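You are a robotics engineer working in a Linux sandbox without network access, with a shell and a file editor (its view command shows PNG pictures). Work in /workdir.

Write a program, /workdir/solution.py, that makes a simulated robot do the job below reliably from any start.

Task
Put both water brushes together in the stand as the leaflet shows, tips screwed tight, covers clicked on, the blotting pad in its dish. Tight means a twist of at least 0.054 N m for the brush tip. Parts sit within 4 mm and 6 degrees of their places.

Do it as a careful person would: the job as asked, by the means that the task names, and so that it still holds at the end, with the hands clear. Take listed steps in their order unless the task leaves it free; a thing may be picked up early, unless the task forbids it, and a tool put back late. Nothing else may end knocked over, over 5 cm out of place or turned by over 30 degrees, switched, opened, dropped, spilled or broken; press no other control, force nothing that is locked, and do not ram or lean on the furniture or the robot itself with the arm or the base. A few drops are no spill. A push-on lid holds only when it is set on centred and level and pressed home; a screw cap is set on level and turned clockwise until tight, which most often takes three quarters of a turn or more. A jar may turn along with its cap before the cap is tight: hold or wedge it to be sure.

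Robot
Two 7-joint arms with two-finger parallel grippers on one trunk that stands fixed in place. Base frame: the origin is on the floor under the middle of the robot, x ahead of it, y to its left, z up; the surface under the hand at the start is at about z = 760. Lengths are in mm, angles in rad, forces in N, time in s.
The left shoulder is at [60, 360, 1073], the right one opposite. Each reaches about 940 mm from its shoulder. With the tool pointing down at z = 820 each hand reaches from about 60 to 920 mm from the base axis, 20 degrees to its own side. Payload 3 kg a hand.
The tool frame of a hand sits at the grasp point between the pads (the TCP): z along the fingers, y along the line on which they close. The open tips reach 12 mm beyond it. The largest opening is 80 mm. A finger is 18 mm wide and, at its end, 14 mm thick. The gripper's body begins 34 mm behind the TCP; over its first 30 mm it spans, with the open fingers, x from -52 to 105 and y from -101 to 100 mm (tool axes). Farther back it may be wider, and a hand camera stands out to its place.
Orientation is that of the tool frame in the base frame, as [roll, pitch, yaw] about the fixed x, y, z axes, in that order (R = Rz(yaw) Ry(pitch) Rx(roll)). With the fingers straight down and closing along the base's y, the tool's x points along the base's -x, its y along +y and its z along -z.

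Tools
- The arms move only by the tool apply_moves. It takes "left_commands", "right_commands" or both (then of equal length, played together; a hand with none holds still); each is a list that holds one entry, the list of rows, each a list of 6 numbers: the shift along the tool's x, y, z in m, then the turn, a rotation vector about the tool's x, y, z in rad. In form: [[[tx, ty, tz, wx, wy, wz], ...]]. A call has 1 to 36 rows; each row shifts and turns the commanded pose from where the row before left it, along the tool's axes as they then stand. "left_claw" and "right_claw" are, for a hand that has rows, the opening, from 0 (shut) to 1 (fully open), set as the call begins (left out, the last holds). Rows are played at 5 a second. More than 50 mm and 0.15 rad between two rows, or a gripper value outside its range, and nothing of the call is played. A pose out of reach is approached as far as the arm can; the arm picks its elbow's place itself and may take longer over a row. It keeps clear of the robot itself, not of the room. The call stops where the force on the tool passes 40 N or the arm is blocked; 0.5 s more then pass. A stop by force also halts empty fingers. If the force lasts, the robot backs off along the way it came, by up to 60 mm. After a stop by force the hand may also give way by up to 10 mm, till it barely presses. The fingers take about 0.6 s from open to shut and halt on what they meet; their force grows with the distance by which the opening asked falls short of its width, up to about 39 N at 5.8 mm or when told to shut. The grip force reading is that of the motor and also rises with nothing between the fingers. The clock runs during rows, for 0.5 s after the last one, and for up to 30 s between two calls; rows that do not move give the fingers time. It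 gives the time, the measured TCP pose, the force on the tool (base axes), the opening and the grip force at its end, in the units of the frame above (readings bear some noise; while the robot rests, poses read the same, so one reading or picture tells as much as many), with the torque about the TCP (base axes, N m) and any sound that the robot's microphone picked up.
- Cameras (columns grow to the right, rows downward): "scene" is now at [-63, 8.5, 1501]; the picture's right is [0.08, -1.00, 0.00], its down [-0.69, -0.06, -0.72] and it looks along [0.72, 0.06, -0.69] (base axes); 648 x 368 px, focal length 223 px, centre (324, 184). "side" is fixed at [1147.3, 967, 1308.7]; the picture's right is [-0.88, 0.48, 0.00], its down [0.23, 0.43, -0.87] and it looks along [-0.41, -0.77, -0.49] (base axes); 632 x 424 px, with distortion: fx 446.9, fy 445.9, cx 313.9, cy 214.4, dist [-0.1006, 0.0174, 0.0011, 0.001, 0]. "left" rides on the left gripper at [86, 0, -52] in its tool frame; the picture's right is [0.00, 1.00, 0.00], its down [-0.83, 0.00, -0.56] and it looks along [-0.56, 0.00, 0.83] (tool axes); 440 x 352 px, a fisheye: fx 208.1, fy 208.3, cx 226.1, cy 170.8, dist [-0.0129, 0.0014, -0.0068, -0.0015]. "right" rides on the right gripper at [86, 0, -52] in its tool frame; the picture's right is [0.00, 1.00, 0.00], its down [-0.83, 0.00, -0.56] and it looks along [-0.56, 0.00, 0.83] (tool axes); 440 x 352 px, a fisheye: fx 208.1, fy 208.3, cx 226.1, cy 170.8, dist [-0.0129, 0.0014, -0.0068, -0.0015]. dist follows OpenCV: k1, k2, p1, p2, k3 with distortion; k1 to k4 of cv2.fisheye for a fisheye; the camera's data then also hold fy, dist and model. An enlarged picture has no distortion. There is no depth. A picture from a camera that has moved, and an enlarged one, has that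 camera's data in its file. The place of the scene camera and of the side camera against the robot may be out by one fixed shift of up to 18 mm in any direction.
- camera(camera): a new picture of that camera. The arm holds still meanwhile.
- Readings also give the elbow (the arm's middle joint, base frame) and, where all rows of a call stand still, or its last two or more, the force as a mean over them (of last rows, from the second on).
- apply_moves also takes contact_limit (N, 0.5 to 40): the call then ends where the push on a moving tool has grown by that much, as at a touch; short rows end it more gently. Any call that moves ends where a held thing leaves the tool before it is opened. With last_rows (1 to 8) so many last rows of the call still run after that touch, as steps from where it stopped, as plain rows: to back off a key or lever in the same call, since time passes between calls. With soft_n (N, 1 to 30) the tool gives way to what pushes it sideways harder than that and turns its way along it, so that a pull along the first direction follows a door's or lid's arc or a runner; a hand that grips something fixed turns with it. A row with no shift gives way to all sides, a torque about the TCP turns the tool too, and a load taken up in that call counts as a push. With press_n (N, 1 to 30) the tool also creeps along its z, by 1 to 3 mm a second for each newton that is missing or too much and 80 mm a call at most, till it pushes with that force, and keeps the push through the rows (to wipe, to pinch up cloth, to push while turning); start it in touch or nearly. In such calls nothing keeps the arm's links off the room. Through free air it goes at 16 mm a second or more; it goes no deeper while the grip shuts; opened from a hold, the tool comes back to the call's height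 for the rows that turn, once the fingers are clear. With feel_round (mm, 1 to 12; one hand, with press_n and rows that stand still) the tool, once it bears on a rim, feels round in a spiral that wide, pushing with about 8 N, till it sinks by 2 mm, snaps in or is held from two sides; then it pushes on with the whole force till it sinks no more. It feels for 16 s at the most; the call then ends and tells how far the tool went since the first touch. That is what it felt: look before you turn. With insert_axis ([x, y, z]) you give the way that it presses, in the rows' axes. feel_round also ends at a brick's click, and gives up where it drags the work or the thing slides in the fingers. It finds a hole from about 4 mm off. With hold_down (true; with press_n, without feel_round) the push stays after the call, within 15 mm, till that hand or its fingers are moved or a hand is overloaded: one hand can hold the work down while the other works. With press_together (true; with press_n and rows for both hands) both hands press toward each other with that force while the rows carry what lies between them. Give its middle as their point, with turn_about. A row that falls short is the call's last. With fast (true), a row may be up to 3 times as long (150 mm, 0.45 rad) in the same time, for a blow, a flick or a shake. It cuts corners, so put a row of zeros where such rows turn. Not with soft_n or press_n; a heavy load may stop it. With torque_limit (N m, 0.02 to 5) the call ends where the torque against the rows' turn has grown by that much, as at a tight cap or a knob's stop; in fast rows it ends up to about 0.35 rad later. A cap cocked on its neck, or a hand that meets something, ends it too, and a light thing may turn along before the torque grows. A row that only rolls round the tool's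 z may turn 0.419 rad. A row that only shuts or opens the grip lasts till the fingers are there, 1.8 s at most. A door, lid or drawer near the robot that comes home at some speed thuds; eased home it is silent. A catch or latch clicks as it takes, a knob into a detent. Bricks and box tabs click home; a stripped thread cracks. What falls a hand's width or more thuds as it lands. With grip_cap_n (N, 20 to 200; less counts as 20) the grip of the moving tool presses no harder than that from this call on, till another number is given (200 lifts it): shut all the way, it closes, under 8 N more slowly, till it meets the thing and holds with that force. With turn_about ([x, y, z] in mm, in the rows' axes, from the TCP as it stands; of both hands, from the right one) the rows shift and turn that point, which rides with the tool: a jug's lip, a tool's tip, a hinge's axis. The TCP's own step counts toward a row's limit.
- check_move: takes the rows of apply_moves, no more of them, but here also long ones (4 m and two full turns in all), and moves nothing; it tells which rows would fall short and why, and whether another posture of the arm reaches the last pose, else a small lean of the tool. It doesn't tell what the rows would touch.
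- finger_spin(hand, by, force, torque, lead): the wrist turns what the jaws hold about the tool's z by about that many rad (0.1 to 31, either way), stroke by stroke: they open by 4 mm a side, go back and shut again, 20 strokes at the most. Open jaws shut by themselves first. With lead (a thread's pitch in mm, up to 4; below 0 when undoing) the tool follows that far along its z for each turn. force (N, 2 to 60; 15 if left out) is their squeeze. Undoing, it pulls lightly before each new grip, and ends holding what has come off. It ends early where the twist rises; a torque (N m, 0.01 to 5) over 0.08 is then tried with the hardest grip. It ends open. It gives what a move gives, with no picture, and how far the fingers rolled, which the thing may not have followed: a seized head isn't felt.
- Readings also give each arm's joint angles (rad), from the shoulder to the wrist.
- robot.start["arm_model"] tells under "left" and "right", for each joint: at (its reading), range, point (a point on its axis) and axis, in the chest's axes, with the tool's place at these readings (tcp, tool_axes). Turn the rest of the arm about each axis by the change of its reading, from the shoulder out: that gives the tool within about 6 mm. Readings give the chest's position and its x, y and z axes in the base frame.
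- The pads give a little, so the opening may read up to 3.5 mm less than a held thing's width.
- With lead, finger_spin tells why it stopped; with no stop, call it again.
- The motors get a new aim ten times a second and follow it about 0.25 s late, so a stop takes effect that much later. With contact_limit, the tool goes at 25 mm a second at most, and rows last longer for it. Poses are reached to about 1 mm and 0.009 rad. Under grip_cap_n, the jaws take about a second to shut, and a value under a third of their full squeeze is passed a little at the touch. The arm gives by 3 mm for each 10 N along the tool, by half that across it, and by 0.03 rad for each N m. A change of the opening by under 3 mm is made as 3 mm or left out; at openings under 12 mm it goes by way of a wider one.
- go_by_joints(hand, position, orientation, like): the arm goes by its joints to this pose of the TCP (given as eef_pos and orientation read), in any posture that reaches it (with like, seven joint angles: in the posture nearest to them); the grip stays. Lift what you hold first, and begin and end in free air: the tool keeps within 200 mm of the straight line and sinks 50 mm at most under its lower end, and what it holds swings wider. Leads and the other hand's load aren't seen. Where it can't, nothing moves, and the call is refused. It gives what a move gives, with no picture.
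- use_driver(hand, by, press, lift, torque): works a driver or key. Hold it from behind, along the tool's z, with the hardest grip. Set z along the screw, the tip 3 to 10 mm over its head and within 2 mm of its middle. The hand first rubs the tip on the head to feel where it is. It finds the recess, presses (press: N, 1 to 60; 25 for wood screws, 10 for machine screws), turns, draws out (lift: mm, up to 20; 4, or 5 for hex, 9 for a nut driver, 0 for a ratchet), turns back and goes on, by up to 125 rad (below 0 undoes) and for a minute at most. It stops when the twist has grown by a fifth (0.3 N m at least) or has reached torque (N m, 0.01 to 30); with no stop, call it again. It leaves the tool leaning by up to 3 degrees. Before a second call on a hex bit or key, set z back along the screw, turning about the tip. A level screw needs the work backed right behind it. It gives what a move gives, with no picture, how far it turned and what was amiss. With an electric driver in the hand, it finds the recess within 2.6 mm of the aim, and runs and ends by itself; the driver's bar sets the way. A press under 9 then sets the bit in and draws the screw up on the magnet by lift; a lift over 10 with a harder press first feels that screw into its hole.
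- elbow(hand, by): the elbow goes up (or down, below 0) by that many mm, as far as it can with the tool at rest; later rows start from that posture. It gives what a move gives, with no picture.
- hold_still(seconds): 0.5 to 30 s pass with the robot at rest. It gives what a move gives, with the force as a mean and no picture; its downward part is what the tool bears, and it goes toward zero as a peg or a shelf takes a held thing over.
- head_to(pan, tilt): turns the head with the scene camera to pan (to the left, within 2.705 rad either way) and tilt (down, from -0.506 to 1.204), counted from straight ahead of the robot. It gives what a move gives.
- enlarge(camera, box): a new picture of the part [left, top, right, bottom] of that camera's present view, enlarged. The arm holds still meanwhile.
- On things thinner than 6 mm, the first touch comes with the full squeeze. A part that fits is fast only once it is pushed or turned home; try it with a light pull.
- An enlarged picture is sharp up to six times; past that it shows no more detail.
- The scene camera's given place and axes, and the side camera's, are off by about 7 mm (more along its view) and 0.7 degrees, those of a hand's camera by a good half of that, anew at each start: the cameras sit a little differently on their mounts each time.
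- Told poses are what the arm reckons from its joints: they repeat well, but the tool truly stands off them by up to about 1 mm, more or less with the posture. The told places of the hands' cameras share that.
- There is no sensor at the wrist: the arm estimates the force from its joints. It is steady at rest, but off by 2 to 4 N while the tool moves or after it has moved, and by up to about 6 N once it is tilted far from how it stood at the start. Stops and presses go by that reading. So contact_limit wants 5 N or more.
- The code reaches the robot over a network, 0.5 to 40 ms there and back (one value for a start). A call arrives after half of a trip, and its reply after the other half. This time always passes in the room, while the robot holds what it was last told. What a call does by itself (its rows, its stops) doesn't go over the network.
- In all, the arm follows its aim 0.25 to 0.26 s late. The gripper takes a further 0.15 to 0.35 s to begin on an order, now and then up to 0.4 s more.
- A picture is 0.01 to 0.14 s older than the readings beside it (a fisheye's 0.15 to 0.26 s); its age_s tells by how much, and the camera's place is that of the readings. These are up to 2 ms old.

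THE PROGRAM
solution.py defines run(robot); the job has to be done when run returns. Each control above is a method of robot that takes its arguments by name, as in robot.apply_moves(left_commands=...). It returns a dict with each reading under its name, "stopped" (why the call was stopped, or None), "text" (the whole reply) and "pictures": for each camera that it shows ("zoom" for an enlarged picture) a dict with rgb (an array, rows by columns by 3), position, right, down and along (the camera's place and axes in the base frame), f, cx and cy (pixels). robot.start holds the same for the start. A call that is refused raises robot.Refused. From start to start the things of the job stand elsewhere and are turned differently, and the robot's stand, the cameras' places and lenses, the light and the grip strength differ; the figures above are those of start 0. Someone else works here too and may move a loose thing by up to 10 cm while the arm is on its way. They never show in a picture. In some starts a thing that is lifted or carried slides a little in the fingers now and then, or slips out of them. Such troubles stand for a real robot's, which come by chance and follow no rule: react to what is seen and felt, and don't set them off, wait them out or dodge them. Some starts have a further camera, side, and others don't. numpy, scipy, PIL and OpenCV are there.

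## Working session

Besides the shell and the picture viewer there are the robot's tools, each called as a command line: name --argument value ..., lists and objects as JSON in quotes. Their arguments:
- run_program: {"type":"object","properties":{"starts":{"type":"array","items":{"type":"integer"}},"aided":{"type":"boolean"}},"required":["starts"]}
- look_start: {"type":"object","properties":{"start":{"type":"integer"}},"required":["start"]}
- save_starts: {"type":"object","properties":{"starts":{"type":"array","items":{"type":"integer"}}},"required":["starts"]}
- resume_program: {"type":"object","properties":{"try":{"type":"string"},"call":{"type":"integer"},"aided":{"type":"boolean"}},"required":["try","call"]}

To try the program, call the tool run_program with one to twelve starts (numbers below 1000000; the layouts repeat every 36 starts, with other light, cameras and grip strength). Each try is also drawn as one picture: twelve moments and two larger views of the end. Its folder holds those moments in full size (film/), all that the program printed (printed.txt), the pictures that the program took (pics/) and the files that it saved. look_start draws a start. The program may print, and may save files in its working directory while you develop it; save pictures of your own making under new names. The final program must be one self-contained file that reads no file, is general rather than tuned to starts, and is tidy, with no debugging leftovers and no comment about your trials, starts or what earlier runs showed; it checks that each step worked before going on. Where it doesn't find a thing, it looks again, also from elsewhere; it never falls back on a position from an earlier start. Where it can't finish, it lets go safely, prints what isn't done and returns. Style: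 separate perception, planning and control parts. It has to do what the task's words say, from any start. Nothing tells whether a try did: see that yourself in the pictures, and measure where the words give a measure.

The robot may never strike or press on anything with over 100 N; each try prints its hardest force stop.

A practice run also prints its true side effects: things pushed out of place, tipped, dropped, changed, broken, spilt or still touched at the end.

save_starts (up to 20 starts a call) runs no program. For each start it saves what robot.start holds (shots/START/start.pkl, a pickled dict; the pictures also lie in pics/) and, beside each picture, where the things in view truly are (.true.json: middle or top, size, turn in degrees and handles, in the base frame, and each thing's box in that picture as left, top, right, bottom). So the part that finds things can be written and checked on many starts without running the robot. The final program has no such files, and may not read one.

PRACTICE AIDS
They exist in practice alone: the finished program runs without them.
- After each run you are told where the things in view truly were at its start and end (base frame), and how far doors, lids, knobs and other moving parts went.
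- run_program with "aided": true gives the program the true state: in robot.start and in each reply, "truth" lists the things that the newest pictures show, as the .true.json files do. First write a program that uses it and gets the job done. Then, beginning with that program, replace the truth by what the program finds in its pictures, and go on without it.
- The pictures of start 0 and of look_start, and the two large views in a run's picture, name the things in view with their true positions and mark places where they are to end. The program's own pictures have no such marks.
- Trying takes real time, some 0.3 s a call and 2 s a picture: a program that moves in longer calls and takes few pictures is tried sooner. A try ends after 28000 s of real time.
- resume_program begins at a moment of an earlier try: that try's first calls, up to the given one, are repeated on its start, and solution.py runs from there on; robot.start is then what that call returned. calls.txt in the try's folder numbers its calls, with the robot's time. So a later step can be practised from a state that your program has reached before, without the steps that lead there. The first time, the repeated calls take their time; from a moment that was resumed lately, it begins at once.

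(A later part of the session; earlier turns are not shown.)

```bash
cd /workdir; cat dev/src/a_geometry.py dev/src/b_models.py
```

```text
"""Puts two water brushes together in their stand and the blotting pad in its dish.

Lengths are in mm and angles in rad. A pose is a 4 x 4 matrix in the base frame unless its name
says otherwise. The parts of the file: geometry, models of the things, perception, planning,
control, and the job itself.
"""
import contextlib
import itertools
import math
from dataclasses import dataclass

import cv2
import numpy as np
from scipy.ndimage import map_coordinates
from scipy.optimize import least_squares
from scipy.spatial.transform import Rotation

# ======================================================================================
# Geometry
# ======================================================================================

X, Y, Z = np.eye(3)
DEG = math.pi / 180


def unit(vector):
    vector = np.asarray(vector, float)
    return vector / np.linalg.norm(vector, axis=-1, keepdims=True)


def turn(vector):
    """The rotation matrix of a rotation vector."""
    return cv2.Rodrigues(np.array(vector, float))[0]


def turn_vector(rotation):
    return Rotation.from_matrix(rotation).as_rotvec()


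def roll_pitch_yaw(rotation):
    yaw = math.atan2(rotation[1, 0], rotation[0, 0])
    rest = turn(-Z * yaw) @ rotation
    return [math.atan2(-rest[1, 2], rest[1, 1]), math.atan2(-rest[2, 0], rest[0, 0]), yaw]


def pose(position=(0, 0, 0), rotation=np.eye(3)):
    result = np.eye(4)
    result[:3, :3], result[:3, 3] = rotation, position
    return result


def poses(positions, rotations):
    result = np.tile(np.eye(4), (len(rotations), 1, 1))
    result[:, :3, :3], result[:, :3, 3] = rotations, positions
    return result


def turns(axis, angles):
    return Rotation.from_rotvec(np.outer(angles, axis)).as_matrix()


def combinations(*choices):
    """All combinations of some choices, as one array for each."""
    return [grid.ravel() for grid in np.meshgrid(*choices, indexing='ij')]


def inverse(frame):
    return pose(-frame[:3, 3] @ frame[:3, :3], frame[:3, :3].T)


def transform(frame, points):
    return np.asarray(points, float) @ frame[:3, :3].T + frame[:3, 3]


def shifted(frame, shift):
    """The pose moved along the base axes."""
    return pose(frame[:3, 3] + shift, frame[:3, :3])


def nudged(frame, step, pivot=np.zeros(3)):
    """The pose shifted by step[:3] and turned by step[3:] about a pivot, in its own axes."""
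    rotation = turn(step[3:])
    return frame @ pose(step[:3] + pivot - rotation @ pivot, rotation)


def axes(z, x):
    """The rotation with this z axis whose x axis lies nearest to x."""
    z = unit(z)
    y = unit(np.cross(z, x))
    return np.column_stack([np.cross(y, z), y, z])


def level(heading):
    """The horizontal unit vector of a heading."""
    return np.array([math.cos(heading), math.sin(heading), 0.0])


def heading_of(vector):
    return math.atan2(vector[1], vector[0])


def angle_between(first, second):
    return math.acos(np.clip(unit(first) @ unit(second), -1, 1))


def difference(first, second):
    """The distance and the angle between two poses."""
    return (np.linalg.norm(first[:3, 3] - second[:3, 3]),
            np.linalg.norm(turn_vector(first[:3, :3].T @ second[:3, :3])))


def between(first, second, share):
    rotation = first[:3, :3] @ turn(share * turn_vector(first[:3, :3].T @ second[:3, :3]))
    return pose((1 - share) * first[:3, 3] + share * second[:3, 3], rotation)


def corners(low, high):
    return np.array(list(itertools.product(*zip(low, high))), float)


def box_surface(low, high, spacing):
    """Points spread over the faces of a box."""
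    ticks = [np.linspace(a, b, max(2, math.ceil((b - a) / spacing) + 1)) for a, b in zip(low, high)]
    points = np.array(list(itertools.product(*ticks)))
    return points[(np.isclose(points, low) | np.isclose(points, high)).any(axis=1)]


@dataclass
class Box:
    """A box with rounded edges, given by its middle pose and its half sizes."""
    frame: np.ndarray
    half: np.ndarray
    rounding: float = 0.0

    @classmethod
    def spanning(cls, frame, low, high, rounding=0.0):
        low, high = np.array(low, float), np.array(high, float)
        return cls(frame @ pose((low + high) / 2), (high - low) / 2, rounding)

    def grown(self, margin):
        return Box(self.frame, self.half + margin, self.rounding + margin)

    def distance(self, points):
        """The signed distances of points from the surface."""
        local = (points - self.frame[:3, 3]) @ self.frame[:3, :3]
        beyond = np.abs(local) - self.half + self.rounding
        outside = np.linalg.norm(np.maximum(beyond, 0), axis=-1)
        return outside + np.minimum(beyond.max(axis=-1), 0) - self.rounding

    def passage(self, starts, rays):
        """At which multiples of their lengths some rays enter and leave the box, its edges taken as sharp."""
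        starts, rays = transform(inverse(self.frame), starts), rays @ self.frame[:3, :3]
        rays = np.where(np.abs(rays) < 1e-9, 1e-9, rays)
        first, second = (-self.half - starts) / rays, (self.half - starts) / rays
        return np.minimum(first, second).max(axis=-1), np.maximum(first, second).min(axis=-1)

    def hides(self, eye, points):
        """Which points the box hides from an eye."""
        enter, leave = self.passage(eye, points - eye)
        return (enter < leave) & (leave > 0) & (enter < 1)


class Trouble(Exception):
    """A step did not work out."""


# ======================================================================================
# Models of the things and of the hand
# ======================================================================================

TABLE_HEIGHT = 760.0

# The stand's frame lies on its top, midway between the holes; y runs from BROAD to FINE.
STAND_TO_TABLE = 40.0
STAND_TO_BOARD = 34.0
SEAT_DEPTH = 26.0
HOLES = {'blue': 25.0, 'orange': -25.0}
HOLE_HALF = (7.1, 9.2)
DISH, DISH_HALF, DISH_RIM = -78.3, 21.4, -16.0

# Heights over a barrel's foot at which the other parts have their own foot.
TIP_SET_ON, TIP_HOME, COVER_HOME = 90.5, 86.0, 103.0
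THREAD_PITCH = 1.5


@dataclass
class Shape:
    """A part as a stack of convex pieces along its z axis, with its foot at the origin."""
    name: str
    pieces: list
    bounds: list
    length: float
    round: bool = False

    @property
    def middle(self):
        return Z * self.length / 2

    @property
    def hub(self):
        """The middle of the coloured pieces."""
        heights = np.concatenate([vertices[:, 2] for vertices, material in self.pieces if material == 'colour'])
        return Z * (heights.min() + heights.max()) / 2

    def boxes(self, frame):
        return [Box.spanning(frame, (-x, -y, low), (x, y, high), rounding)
                for x, y, low, high, rounding in self.bounds]

    def vertices(self):
        return np.vstack([vertices for vertices, _ in self.pieces])


def section(half_x, half_y, height, squareness=2.0, count=32):
    angles = np.linspace(0, 2 * math.pi, count, endpoint=False)
    ring = np.column_stack([np.cos(angles), np.sin(angles)])
    ring = np.sign(ring) * np.abs(ring) ** (2 / squareness) * (half_x, half_y)
    return np.column_stack([ring, np.full(count, height)])


def turned_piece(material, *profile):
    """A round piece from pairs of height and radius."""
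    return np.vstack([section(radius, radius, height) for height, radius in profile]), material


def barrel_body(foot):
    insets = ((foot, 1.0 if foot == 0 else 0), (foot + 1.5, 0), (83.0, 0), (86.0, 1.0))
    return np.vstack([section(6.55 - inset, 8.55 - inset, height, 3.4) for height, inset in insets]), 'colour'


def pad_body():
    directions = unit([d for d in itertools.product((-1, 0, 1), repeat=3) if any(d)])
    core = corners((-18, -18, 2), (18, 18, 20))
    return np.array([corner + 2 * d for corner in core for d in directions
                     if (d * (corner - 11 * Z) >= 0).all()]), 'colour'


def tip_shape(bristle_radius):
    pieces = [turned_piece('colour', (0, 7.4), (0.8, 8.05), (17.2, 8.0), (17.9, 7.1)),
              turned_piece('colour', (17.9, 5.45), (27.5, 5.45), (31, 3.9)),
              turned_piece('black', (31, 3.85), (43, 0.35 + 0.85 * bristle_radius)),
              turned_piece('white', (43, 0.9 * bristle_radius), (47, bristle_radius), (57, 0.2))]
    return Shape('tip', pieces, [(8, 8, 0, 18.5, 4), (5.4, 5.4, 14, 31, 4), (3.7, 3.7, 28, 57, 3)], 57.0, True)


NECK = turned_piece('grey', (86, 4.85), (93.5, 4.85), (95, 3.8))
PAD = Shape('pad', [pad_body()], [(20, 20, 0, 22, 2)], 22.0)
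BARREL = Shape('barrel', [barrel_body(0), NECK], [(6.5, 8.5, 0, 86, 3), (4.8, 4.8, 82, 95, 3)], 95.0)
TIPS = {'blue': tip_shape(1.92), 'orange': tip_shape(2.9)}
COVER = Shape('cover', [turned_piece('colour', (0, 7.55), (45, 7.6), (47.2, 6.8), (48, 5.5))],
              [(7.5, 7.5, 0, 48, 4)], 48.0, True)


def standing_shape(colour, with_tip):
    """What shows of a barrel in its hole, with or without its tip."""
    body = barrel_body(SEAT_DEPTH - 1)
    if not with_tip:
        return Shape('barrel', [body, NECK], BARREL.bounds, BARREL.length)
    tip = [(vertices + Z * TIP_HOME, material) for vertices, material in TIPS[colour].pieces]
    return Shape('brush', [body, *tip], BARREL.bounds, TIP_HOME + TIPS[colour].length)


@dataclass(eq=False)
class Part:
    """A part of the job. Its pose is sure once it has been looked at closely."""
    shape: Shape
    colour: str
    frame: np.ndarray = None
    sure: bool = False
    seated: bool = False
    fastened: bool = False

    @property
    def kind(self):
        return self.shape.name

    @property
    def name(self):
        return f'{self.colour} {self.kind}'

    @property
    def hub(self):
        return transform(self.frame, self.shape.hub)

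    def extent(self, margin):
        """The corners of a box round the part."""
        vertices = self.shape.vertices()
        return transform(self.frame, corners(vertices.min(axis=0) - margin, vertices.max(axis=0) + margin))


def seat_of(part, stand):
    """The pose in which a part is let go in the stand."""
    if part.kind == 'pad':
        return stand @ pose((0, DISH, -SEAT_DEPTH))
    height = {'barrel': 0.0, 'tip': TIP_SET_ON, 'cover': COVER_HOME}[part.kind]
    return stand @ pose((0, HOLES[part.colour], height - SEAT_DEPTH))


def place_of(part, stand):
    """The pose of a seated part; a tip sinks as it is screwed tight."""
    sunk = TIP_SET_ON - TIP_HOME if part.kind == 'tip' and part.fastened else 0.0
    return shifted(seat_of(part, stand), -Z * sunk)


def symmetries(shape):
    """The moves that leave a shape as it was."""
    count = {'pad': 4, 'barrel': 2}.get(shape.name, 30)
    turns = [pose(rotation=turn(Z * 2 * math.pi * k / count)) for k in range(count)]
    if shape is PAD:
        turns += [nudged(frame, [0, 0, 0, math.pi, 0, 0], shape.middle) for frame in turns]
    return turns


def stand_boxes(stand):
    return [Box.spanning(stand, (-36, -50, -STAND_TO_BOARD), (36, 53, 0)),
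            Box.spanning(stand, (-36, -110, -STAND_TO_BOARD), (36, -50, DISH_RIM))]


def labels(stand):
    """The coloured labels before the holes, as parts that are not to be mistaken for others."""
    shape = Shape('label', [(corners((-3, -10, 0), (3, 10, 0.2)), 'colour')], [], 0.2)
    return [Part(shape, colour, stand @ pose((-15.8, middle, 0))) for colour, middle in HOLES.items()]


def stand_outline():
    """Points on the stand's edges, and the way from white to dark at each."""
    def rectangle(low, high, height, outward, sides=range(4)):
        loop = [(low[0], low[1]), (high[0], low[1]), (high[0], high[1]), (low[0], high[1])]
        for side in sides:
            start, end = (np.array([*loop[k % 4], height]) for k in (side, side + 1))
            for share in np.linspace(0.15, 0.85, 10):
                yield start + share * (end - start), outward * np.cross(unit(end - start), Z)

    edges = [*rectangle((-36, -50), (36, 53), 0, 1), *rectangle((-36, -110), (36, -58), DISH_RIM, 1, (0, 1, 3))]
    for y in HOLES.values():
        edges += rectangle((-HOLE_HALF[0], y - HOLE_HALF[1]), (HOLE_HALF[0], y + HOLE_HALF[1]), 0, -1)
        edges += rectangle((-18.75, y - 10), (-12.8, y + 10), 0, -1)
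    return tuple(np.array(column) for column in zip(*edges))


def bench_boxes(board):
    """The table, the mat with its clutter, and the board with its cradles and pegs.

    The board's frame is that of the stand where it is first seen.
    """
    table, top = -STAND_TO_TABLE, -STAND_TO_BOARD
    spans = [((-195, -1200, table - 50), (700, 900, table)),
             ((-120, -245, table), (60, 195, top)),
             ((91, -288, table), (450, 228, table + 5)),
             ((125, -700, table), (700, 700, table + 30)),
             ((300, -1200, table), (700, 900, table + 250))]
    for side in (-1, 1):
        for along in (116.5, 174.5):
            y = side * along - 25
            spans.append(((-6, y - 5.5, top), (26, y + 5.5, top + 14.5)))
        for along in (124, 180):
            y = side * along - 25
            spans.append(((-80, y - 5, top), (-70, y + 5, top + 14)))
    spare_barrel = Box(board @ pose((134, 26, table + 12), turn(Z * 40 * DEG)), np.array([48.5, 7.5, 7.5]), 4)
    return [spare_barrel, *(Box.spanning(board, low, high) for low, high in spans)]


LEAFLET_WIDTH, LEAFLET_DEPTH, LEAFLET_HEIGHT, LEAFLET_LEAN = 420.0, 193.0, 265.0, 30 * DEG


def leaflet_boxes(corner):
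    """The leaning sheet, its foot and its strut; corner is the foot's near right corner."""
    sheet = corner @ pose(rotation=turn(Y * LEAFLET_LEAN))
    slant = LEAFLET_HEIGHT / math.cos(LEAFLET_LEAN)
    return [Box.spanning(sheet, (-8, -6, 0), (8, LEAFLET_WIDTH, slant + 6)),
            Box.spanning(corner, (0, 0, 0), (LEAFLET_DEPTH, LEAFLET_WIDTH, 2)),
            Box.spanning(corner, (60, 90, 0), (LEAFLET_DEPTH, LEAFLET_WIDTH, 190))]


FULL_OPENING = 80.0
FINGER_REACH = 12.0
FINGER_POINTS = np.vstack([box_surface((-9, 0, -8), (9, 14, FINGER_REACH), 4.7),
                           box_surface((-9, 0, FINGER_REACH - 2.5), (9, 14, FINGER_REACH), 2.6),
                           [(x, y + spread, z) for z, spread in ((-15, 3), (-22, 8), (-29, 14), (-34, 17))
                            for x in (-11, 0, 11) for y in (3, 15)]])


def finger_points(opening):
    """Points on both fingers, in the tool frame."""
    finger = FINGER_POINTS + Y * opening / 2
    return np.vstack([finger, finger * (1, -1, 1)])


HAND_POINTS = np.vstack([box_surface((-24, -101, -44), (24, 101, -34), 13),
                         box_surface((-32, -104, -100), (32, 104, -44), 22),
                         box_surface((-52, -18, -76), (-28, 18, -37), 14),
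                         box_surface((70, -18, -76), (106, 18, -41), 12),
                         box_surface((32, -8, -80), (70, 8, -56), 14)])
HAND_CORNERS = np.array([(0, 0, FINGER_REACH), (0, -104, -40), (0, 104, -40), (106, 0, -45)])


def hand_boxes(tool, opening):
    """What the hand hides from its own camera."""
    boxes = [Box.spanning(tool, (-30, -101, -100), (26, 101, -37))]
    for side in (-1, 1):
        finger = tool @ pose(Y * side * opening / 2, turn(Z * math.pi * (side < 0)))
        link = finger @ pose((0, 9, -6), turn(X * 33 * DEG))
        boxes += [Box.spanning(finger, (-9.5, 0.3, -10), (9.5, 14.5, FINGER_REACH + 0.5)),
                  Box.spanning(link, (-12, -9, -40), (12, 7, 0))]
    return boxes
```

run_program --starts '[24,25,26,27,28,29,30,31,32,33,34,35]' --aided true

```text
start 24: the program ran to its end; ended at 280 s after 235 calls; force stops 0; side effects: none; picture: runs/031_start24/film.png
truly, at the start (base frame, mm): blotting pad middle [579.0, -63.0, 777.0], turned 48.0 degrees; brush barrel middle [690.0, 179.0, 780.0], turned 180.0 degrees; brush barrel middle [690.0, -120.0, 780.0], turned 0.0 degrees; brush tip middle [635.0, -155.0, 772.0], turned -143.0 degrees; brush cover middle [555.0, 206.0, 772.0], turned 178.0 degrees; brush tip middle [643.0, -82.0, 772.0], turned 148.0 degrees; brush cover middle [762.0, 61.0, 768.0], turned 171.0 degrees; brush stand middle [680.0, 26.0, 783.0], turned -90.0 degrees; project board middle [650.0, 30.0, 770.0], turned -90.0 degrees; water brush leaflet middle [637.0, 548.0, 893.0], turned -92.0 degrees; sponge middle [830.0, -325.0, 776.0]; pen cap middle [836.0, 246.0, 771.0], turned -105.0 degrees; water brush middle [814.0, 81.0, 772.0], turned 146.0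 degrees; pen cap middle [846.0, 200.0, 771.0], turned -103.0 degrees; blank white card middle [817.0, -166.0, 765.0], its own corners [[775.0, -222.0, 765.0], [857.0, -223.0, 765.0], [859.0, -110.0, 765.0], [777.0, -109.0, 765.0]], 100% lying open; pen cap middle [853.0, 254.0, 771.0], turned 72.0 degrees
truly, at the end (base frame, mm): blotting pad middle [579.0, -63.0, 777.0], turned 48.0 degrees; brush barrel middle [690.0, 179.0, 780.0], turned 180.0 degrees; brush barrel middle [690.0, -120.0, 780.0], turned 0.0 degrees; brush tip middle [635.0, -155.0, 772.0], turned -143.0 degrees; brush cover middle [555.0, 206.0, 772.0], turned 178.0 degrees; brush tip middle [643.0, -82.0, 772.0], turned 148.0 degrees; brush cover middle [762.0, 61.0, 768.0], turned 171.0 degrees; water brush leaflet middle [637.0, 548.0, 893.0], turned -92.0 degrees
setbacks 0 cpu 20

start 25: the program ran to its end; ended at 290 s after 241 calls; force stops 0; side effects: none; picture: runs/031_start25/film.png
truly, at the start (base frame, mm): blotting pad middle [845.0, 105.0, 776.0], turned -163.0 degrees; brush barrel middle [790.0, 129.0, 780.0], turned 180.0 degrees; brush barrel middle [790.0, -170.0, 780.0], turned 0.0 degrees; brush tip middle [826.0, -157.0, 772.0], turned 55.0 degrees; brush cover middle [684.0, -53.0, 774.0], turned -2.0 degrees; brush tip middle [714.0, 29.0, 772.0], turned -143.0 degrees; brush cover middle [831.0, -230.0, 774.0], turned -20.0 degrees; brush stand middle [780.0, -24.0, 783.0], turned -90.0 degrees; project board middle [750.0, -20.0, 770.0], turned -90.0 degrees; water brush leaflet middle [762.0, 495.0, 893.0], turned -88.0 degrees
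truly, at the end (base frame, mm): blotting pad middle [845.0, 105.0, 776.0], turned -163.0 degrees; brush barrel middle [790.0, 129.0, 780.0], turned 180.0 degrees; brush barrel middle [790.0, -170.0, 780.0], turned 0.0 degrees; brush tip middle [826.0, -157.0, 772.0], turned 55.0 degrees; brush cover middle [684.0, -53.0, 774.0], turned -2.0 degrees; brush tip middle [714.0, 29.0, 772.0], turned -143.0 degrees; brush cover middle [831.0, -230.0, 774.0], turned -20.0 degrees; water brush leaflet middle [762.0, 495.0, 893.0], turned -88.0 degrees
setbacks 0 cpu 20

start 26: the program ran to its end; ended at 284 s after 239 calls; force stops 0; side effects: none; picture: runs/031_start26/film.png
truly, at the start (base frame, mm): blotting pad middle [550.0, 4.0, 777.0], turned 76.0 degrees; brush barrel middle [640.0, 80.0, 780.0], turned -180.0 degrees; brush barrel middle [640.0, -220.0, 780.0], turned 0.0 degrees; brush tip middle [562.0, -104.0, 772.0], turned -77.0 degrees; brush cover middle [525.0, -88.0, 773.0], turned 27.0 degrees; brush tip middle [690.0, 86.0, 771.0], turned 52.0 degrees; brush cover middle [581.0, -304.0, 771.0], turned -49.0 degrees; brush stand middle [630.0, -73.0, 783.0], turned -90.0 degrees; project board middle [600.0, -70.0, 770.0], turned -90.0 degrees; sponge middle [780.0, -425.0, 776.0]; blank white card middle [767.0, -266.0, 765.0], its own corners [[725.0, -322.0, 765.0], [807.0, -323.0, 765.0], [809.0, -210.0, 765.0], [727.0, -209.0, 765.0]], 100% lying open
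truly, at the end (base frame, mm): blotting pad middle [550.0, 4.0, 777.0], turned 76.0 degrees; brush barrel middle [640.0, 80.0, 780.0], turned -180.0 degrees; brush barrel middle [640.0, -220.0, 780.0], turned 0.0 degrees; brush tip middle [562.0, -104.0, 772.0], turned -77.0 degrees; brush cover middle [525.0, -88.0, 773.0], turned 27.0 degrees; brush tip middle [690.0, 86.0, 771.0], turned 52.0 degrees; brush cover middle [581.0, -304.0, 771.0], turned -49.0 degrees; water brush leaflet middle [598.0, 459.0, 893.0], turned -96.0 degrees
setbacks 0 cpu 20

start 27: the program ran to its end; ended at 285 s after 232 calls; force stops 0; side effects: none; picture: runs/031_start27/film.png
truly, at the start (base frame, mm): blotting pad middle [637.0, 199.0, 777.0], turned 90.0 degrees; brush barrel middle [690.0, 179.0, 780.0], turned 180.0 degrees; brush barrel middle [690.0, -120.0, 780.0], turned 0.0 degrees; brush tip middle [552.0, 215.0, 769.0], turned 113.0 degrees; brush cover middle [614.0, -54.0, 773.0], turned -28.0 degrees; brush tip middle [600.0, -166.0, 772.0], turned -107.0 degrees; brush cover middle [584.0, -210.0, 767.0], turned -107.0 degrees; water brush leaflet middle [623.0, 483.0, 893.0], turned -88.0 degrees; sponge middle [830.0, -325.0, 776.0]; blank white card middle [817.0, -166.0, 765.0], its own corners [[775.0, -222.0, 765.0], [857.0, -223.0, 765.0], [859.0, -110.0, 765.0], [777.0, -109.0, 765.0]], 100% lying open; brush stand middle [680.0, 26.0, 783.0], turned -90.0 degrees; project board middle [650.0, 30.0, 770.0], turned -90.0 degrees; water brush middle [814.0, 81.0, 772.0], turned 146.0 degrees; brush head middle [870.0, 122.0, 772.0], turned 149.0 degrees; blue card middle [835.0, 385.0, 760.0], its own corners [[776.0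, 422.0, 760.0], [781.0, 340.0, 760.0], [894.0, 348.0, 760.0], [889.0, 430.0, 760.0]], 100% lying open; harbour brush pen middle [889.0, 230.0, 770.0], turned -105.0 degrees
truly, at the end (base frame, mm): blotting pad middle [637.0, 199.0, 777.0], turned 90.0 degrees; brush barrel middle [690.0, 179.0, 780.0], turned 180.0 degrees; brush barrel middle [690.0, -120.0, 780.0], turned 0.0 degrees; brush tip middle [552.0, 215.0, 769.0], turned 113.0 degrees; brush cover middle [614.0, -54.0, 773.0], turned -28.0 degrees; brush tip middle [600.0, -166.0, 772.0], turned -107.0 degrees; brush cover middle [584.0, -210.0, 767.0], turned -107.0 degrees; water brush leaflet middle [623.0, 483.0, 893.0], turned -88.0 degrees
setbacks 0 cpu 20

start 28: the program ran to its end; ended at 317 s after 256 calls; force stops 0; side effects: none; picture: runs/031_start28/film.png
truly, at the start (base frame, mm): blotting pad middle [651.0, 96.0, 775.0], turned 112.0 degrees; brush barrel middle [790.0, 179.0, 780.0], turned 180.0 degrees; brush barrel middle [790.0, -120.0, 780.0], turned 0.0 degrees; brush tip middle [846.0, 102.0, 770.0], turned 12.0 degrees; brush cover middle [859.0, 251.0, 767.0], turned 13.0 degrees; brush tip middle [832.0, -196.0, 770.0], turned -162.0 degrees; brush cover middle [739.0, -165.0, 773.0], turned -42.0 degrees; brush stand middle [780.0, 26.0, 783.0], turned -90.0 degrees; project board middle [750.0, 30.0, 770.0], turned -90.0 degrees; blank white card middle [917.0, -166.0, 765.0], its own corners [[875.0, -222.0, 765.0], [957.0, -224.0, 765.0], [959.0, -110.0, 765.0], [877.0, -109.0, 765.0]], 100% lying open; water brush leaflet middle [737.0, 556.0, 893.0], turned -91.0 degrees; sponge middle [930.0, -325.0, 776.0]
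truly, at the end (base frame, mm): blotting pad middle [651.0, 96.0, 775.0], turned 112.0 degrees; brush barrel middle [790.0, 179.0, 780.0], turned 180.0 degrees; brush barrel middle [790.0, -120.0, 780.0], turned 0.0 degrees; brush tip middle [846.0, 102.0, 770.0], turned 12.0 degrees; brush cover middle [859.0, 251.0, 767.0], turned 13.0 degrees; brush tip middle [832.0, -196.0, 770.0], turned -162.0 degrees; brush cover middle [739.0, -165.0, 773.0], turned -42.0 degrees; water brush leaflet middle [737.0, 556.0, 893.0], turned -91.0 degrees
truly, parts that move: embossing folder turns from 0 (shut) to 104 (open) degrees: -0 at the start, -0 to -0 on the way, -0 at the end; press bed slides from 0 (shut) to 235 (open) mm: 0 at the start, 0 to 0 on the way, 0 at the end
setbacks 0 cpu 25

start 29: the program ran to its end; ended at 284 s after 239 calls; force stops 0; side effects: none; picture: runs/031_start29/film.png
truly, at the start (base frame, mm): blotting pad middle [627.0, 67.0, 777.0], turned 76.0 degrees; brush barrel middle [740.0, 180.0, 780.0], turned 180.0 degrees; brush barrel middle [740.0, -120.0, 780.0], turned 0.0 degrees; brush tip middle [598.0, -93.0, 768.0], turned 141.0 degrees; brush cover middle [806.0, 140.0, 768.0], turned -19.0 degrees; brush tip middle [656.0, -17.0, 772.0], turned 126.0 degrees; brush cover middle [598.0, -176.0, 770.0], turned -134.0 degrees; sponge middle [880.0, -325.0, 776.0]; project board middle [700.0, 30.0, 770.0], turned -90.0 degrees; brush stand middle [730.0, 27.0, 783.0], turned -90.0 degrees; blank white card middle [867.0, -166.0, 765.0], its own corners [[825.0, -222.0, 765.0], [907.0, -223.0, 765.0], [909.0, -110.0, 765.0], [827.0, -109.0, 765.0]], 100% lying open; water brush leaflet middle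 [693.0, 546.0, 893.0], turned -84.0 degrees
truly, at the end (base frame, mm): blotting pad middle [627.0, 67.0, 777.0], turned 76.0 degrees; brush barrel middle [740.0, 180.0, 780.0], turned 180.0 degrees; brush barrel middle [740.0, -120.0, 780.0], turned 0.0 degrees; brush tip middle [598.0, -93.0, 768.0], turned 141.0 degrees; brush cover middle [806.0, 140.0, 768.0], turned -19.0 degrees; brush tip middle [656.0, -17.0, 772.0], turned 126.0 degrees; brush cover middle [598.0, -176.0, 770.0], turned -134.0 degrees; water brush leaflet middle [693.0, 546.0, 893.0], turned -84.0 degrees
setbacks 0 cpu 19

start 30: the program ran to its end; ended at 293 s after 238 calls; force stops 0; side effects: none; picture: runs/031_start30/film.png
truly, at the start (base frame, mm): blotting pad middle [601.0, -76.0, 776.0], turned 39.0 degrees; brush barrel middle [740.0, 80.0, 780.0], turned -180.0 degrees; brush barrel middle [740.0, -220.0, 780.0], turned 0.0 degrees; brush tip middle [771.0, -221.0, 772.0], turned -75.0 degrees; brush cover middle [667.0, 63.0, 774.0], turned 58.0 degrees; brush tip middle [794.0, 2.0, 770.0], turned 111.0 degrees; brush cover middle [665.0, -43.0, 774.0], turned 97.0 degrees; water brush leaflet middle [679.0, 432.0, 893.0], turned -93.0 degrees; brush stand middle [730.0, -73.0, 783.0], turned -90.0 degrees; project board middle [700.0, -70.0, 770.0], turned -90.0 degrees; pen cap middle [886.0, 146.0, 771.0], turned -105.0 degrees; pen cap middle [896.0, 100.0, 771.0], turned -103.0 degrees; pen cap middle [903.0, 154.0, 771.0], turned 72.0 degrees; pen cap middle [906.0, 111.0, 771.0], turned 74.0 degrees; water brush middle [864.0, -19.0, 772.0], turned 146.0 degrees; blue card middle [885.0, 285.0, 760.0], its own corners [[826.0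, 322.0, 760.0], [831.0, 240.0, 760.0], [944.0, 248.0, 760.0], [939.0, 330.0, 760.0]], 100% lying open
truly, at the end (base frame, mm): blotting pad middle [601.0, -76.0, 776.0], turned 39.0 degrees; brush barrel middle [740.0, 80.0, 780.0], turned -180.0 degrees; brush barrel middle [740.0, -220.0, 780.0], turned 0.0 degrees; brush tip middle [771.0, -221.0, 772.0], turned -75.0 degrees; brush cover middle [667.0, 63.0, 774.0], turned 58.0 degrees; brush tip middle [794.0, 2.0, 770.0], turned 111.0 degrees; brush cover middle [665.0, -43.0, 774.0], turned 97.0 degrees; water brush leaflet middle [679.0, 432.0, 893.0], turned -93.0 degrees
setbacks 0 cpu 20

start 31: the program ran to its end; ended at 276 s after 233 calls; force stops 0; side effects: none; picture: runs/031_start31/film.png
truly, at the start (base frame, mm): blotting pad middle [598.0, 206.0, 775.0], turned -169.0 degrees; brush barrel middle [740.0, 129.0, 780.0], turned 180.0 degrees; brush barrel middle [740.0, -170.0, 780.0], turned 0.0 degrees; brush tip middle [690.0, 173.0, 772.0], turned 16.0 degrees; brush cover middle [717.0, 212.0, 771.0], turned 24.0 degrees; brush tip middle [796.0, 59.0, 769.0], turned 51.0 degrees; brush cover middle [618.0, -142.0, 773.0], turned 90.0 degrees; water brush leaflet middle [683.0, 463.0, 893.0], turned -90.0 degrees; project board middle [700.0, -20.0, 770.0], turned -90.0 degrees; brush stand middle [730.0, -24.0, 783.0], turned -90.0 degrees; blue card middle [885.0, 335.0, 760.0], its own corners [[826.0, 372.0, 760.0], [831.0, 290.0, 760.0], [944.0, 298.0, 760.0], [939.0, 380.0, 760.0]], 100% lying open; pen cap middle [886.0, 196.0, 771.0], turned -105.0 degrees; pen cap middle [903.0, 204.0, 771.0], turned 72.0 degrees; gift box lid middle [885.0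, 480.0, 788.0], turned -94.0 degrees; pen cap middle [896.0, 150.0, 771.0], turned -103.0 degrees; pen cap middle [910.0, 175.0, 771.0], turned -95.0 degrees
truly, at the end (base frame, mm): blotting pad middle [598.0, 206.0, 775.0], turned -169.0 degrees; brush barrel middle [740.0, 129.0, 780.0], turned 180.0 degrees; brush barrel middle [740.0, -170.0, 780.0], turned 0.0 degrees; brush tip middle [690.0, 173.0, 772.0], turned 16.0 degrees; brush cover middle [717.0, 212.0, 771.0], turned 24.0 degrees; brush tip middle [796.0, 59.0, 769.0], turned 51.0 degrees; brush cover middle [618.0, -142.0, 773.0], turned 90.0 degrees; water brush leaflet middle [683.0, 463.0, 893.0], turned -90.0 degrees
setbacks 0 cpu 20

start 32: the program ran to its end; ended at 282 s after 235 calls; force stops 0; side effects: none; picture: runs/031_start32/film.png
truly, at the start (base frame, mm): blotting pad middle [506.0, -60.0, 776.0], turned 178.0 degrees; brush barrel middle [640.0, 79.0, 780.0], turned 180.0 degrees; brush barrel middle [640.0, -220.0, 780.0], turned 0.0 degrees; brush tip middle [591.0, 155.0, 770.0], turned 103.0 degrees; brush cover middle [557.0, -8.0, 774.0], turned 95.0 degrees; brush tip middle [515.0, -236.0, 771.0], turned 174.0 degrees; brush cover middle [564.0, -151.0, 773.0], turned 15.0 degrees; pen cap middle [786.0, 146.0, 771.0], turned -105.0 degrees; water brush leaflet middle [597.0, 458.0, 893.0], turned -94.0 degrees; pen cap middle [803.0, 154.0, 771.0], turned 72.0 degrees; blue card middle [785.0, 285.0, 760.0], its own corners [[726.0, 322.0, 760.0], [731.0, 240.0, 760.0], [844.0, 248.0, 760.0], [839.0, 330.0, 760.0]], 100% lying open; pen cap middle [806.0, 111.0, 771.0], turned 74.0 degrees; harbour brush pen middle [839.0,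 130.0, 770.0], turned -105.0 degrees; gift box lid middle [785.0, 430.0, 788.0], turned -94.0 degrees; lagoon brush pen middle [856.0, 137.0, 770.0], turned 72.0 degrees; water brush cap middle [910.0, 215.0, 780.0], turned -90.0 degrees
truly, at the end (base frame, mm): blotting pad middle [506.0, -60.0, 776.0], turned 178.0 degrees; brush barrel middle [640.0, 79.0, 780.0], turned 180.0 degrees; brush barrel middle [640.0, -220.0, 780.0], turned 0.0 degrees; brush tip middle [591.0, 155.0, 770.0], turned 103.0 degrees; brush cover middle [557.0, -8.0, 774.0], turned 95.0 degrees; brush tip middle [515.0, -236.0, 771.0], turned 174.0 degrees; brush cover middle [564.0, -151.0, 773.0], turned 15.0 degrees; water brush leaflet middle [597.0, 458.0, 893.0], turned -94.0 degrees
setbacks 0 cpu 20

start 33: the program ran to its end; ended at 292 s after 241 calls; force stops 0; side effects: none; picture: runs/031_start33/film.png
truly, at the start (base frame, mm): blotting pad middle [601.0, -80.0, 775.0], turned 98.0 degrees; brush barrel middle [740.0, 179.0, 780.0], turned 180.0 degrees; brush barrel middle [740.0, -120.0, 780.0], turned 0.0 degrees; brush tip middle [599.0, -8.0, 766.0], turned -141.0 degrees; brush cover middle [808.0, 205.0, 768.0], turned 18.0 degrees; brush tip middle [649.0, 122.0, 772.0], turned 66.0 degrees; brush cover middle [801.0, -16.0, 771.0], turned 31.0 degrees; water brush leaflet middle [678.0, 495.0, 893.0], turned -86.0 degrees; project board middle [700.0, 30.0, 770.0], turned -90.0 degrees; brush stand middle [730.0, 26.0, 783.0], turned -90.0 degrees
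truly, at the end (base frame, mm): blotting pad middle [601.0, -80.0, 775.0], turned 98.0 degrees; brush barrel middle [740.0, 179.0, 780.0], turned 180.0 degrees; brush barrel middle [740.0, -120.0, 780.0], turned 0.0 degrees; brush tip middle [599.0, -8.0, 766.0], turned -141.0 degrees; brush cover middle [808.0, 205.0, 768.0], turned 18.0 degrees; brush tip middle [649.0, 122.0, 772.0], turned 66.0 degrees; brush cover middle [801.0, -16.0, 771.0], turned 31.0 degrees; water brush leaflet middle [678.0, 495.0, 893.0], turned -86.0 degrees
setbacks 0 cpu 20

start 34: the program ran to its end; ended at 283 s after 238 calls; force stops 0; side effects: none; picture: runs/031_start34/film.png
truly, at the start (base frame, mm): blotting pad middle [611.0, 12.0, 777.0], turned 158.0 degrees; brush barrel middle [740.0, 180.0, 780.0], turned 180.0 degrees; brush barrel middle [740.0, -120.0, 780.0], turned 0.0 degrees; brush tip middle [788.0, 166.0, 771.0], turned 37.0 degrees; brush cover middle [775.0, 204.0, 773.0], turned -51.0 degrees; brush tip middle [664.0, 165.0, 772.0], turned -15.0 degrees; brush cover middle [665.0, 100.0, 774.0], turned 33.0 degrees; water brush leaflet middle [705.0, 539.0, 893.0], turned -91.0 degrees; sponge middle [880.0, -325.0, 776.0]; blank white card middle [867.0, -166.0, 765.0], its own corners [[825.0, -222.0, 765.0], [907.0, -223.0, 765.0], [909.0, -110.0, 765.0], [827.0, -109.0, 765.0]], 100% lying open
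truly, at the end (base frame, mm): blotting pad middle [611.0, 12.0, 777.0], turned 158.0 degrees; brush barrel middle [740.0, 180.0, 780.0], turned 180.0 degrees; brush barrel middle [740.0, -120.0, 780.0], turned 0.0 degrees; brush tip middle [788.0, 166.0, 771.0], turned 37.0 degrees; brush cover middle [775.0, 204.0, 773.0], turned -51.0 degrees; brush tip middle [664.0, 165.0, 772.0], turned -15.0 degrees; brush cover middle [665.0, 100.0, 774.0], turned 33.0 degrees; water brush leaflet middle [705.0, 539.0, 893.0], turned -91.0 degrees
setbacks 0 cpu 19

start 35: the program ran to its end; ended at 282 s after 237 calls; force stops 0; side effects: none; picture: runs/031_start35/film.png
truly, at the start (base frame, mm): blotting pad middle [604.0, -200.0, 775.0], turned -138.0 degrees; brush barrel middle [690.0, 179.0, 780.0], turned 180.0 degrees; brush barrel middle [690.0, -120.0, 780.0], turned 0.0 degrees; brush tip middle [727.0, 156.0, 772.0], turned -167.0 degrees; brush cover middle [593.0, -19.0, 773.0], turned 6.0 degrees; brush tip middle [605.0, 62.0, 772.0], turned -163.0 degrees; brush cover middle [644.0, -139.0, 774.0], turned 74.0 degrees; brush stand middle [680.0, 26.0, 783.0], turned -90.0 degrees; project board middle [650.0, 30.0, 770.0], turned -90.0 degrees; water brush middle [814.0, 81.0, 772.0], turned 146.0 degrees; sponge middle [830.0, -325.0, 776.0]; pen cap middle [846.0, 200.0, 771.0], turned -103.0 degrees; brush head middle [870.0, 122.0, 772.0], turned 149.0 degrees; pen cap middle [856.0, 211.0, 771.0], turned 74.0 degrees; water brush leaflet middle [649.0, 509.0, 893.0], turned -92.0 degrees; blank white card middle [817.0, -166.0, 765.0], its own corners [[775.0, -222.0, 765.0], [857.0, -223.0, 765.0], [859.0, -110.0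, 765.0], [777.0, -109.0, 765.0]], 100% lying open
truly, at the end (base frame, mm): blotting pad middle [604.0, -200.0, 775.0], turned -138.0 degrees; brush barrel middle [690.0, 179.0, 780.0], turned 180.0 degrees; brush barrel middle [690.0, -120.0, 780.0], turned 0.0 degrees; brush tip middle [727.0, 156.0, 772.0], turned -167.0 degrees; brush cover middle [593.0, -19.0, 773.0], turned 6.0 degrees; brush tip middle [605.0, 62.0, 772.0], turned -163.0 degrees; brush cover middle [644.0, -139.0, 774.0], turned 74.0 degrees; water brush leaflet middle [649.0, 509.0, 893.0], turned -92.0 degrees
setbacks 0 cpu 22
```

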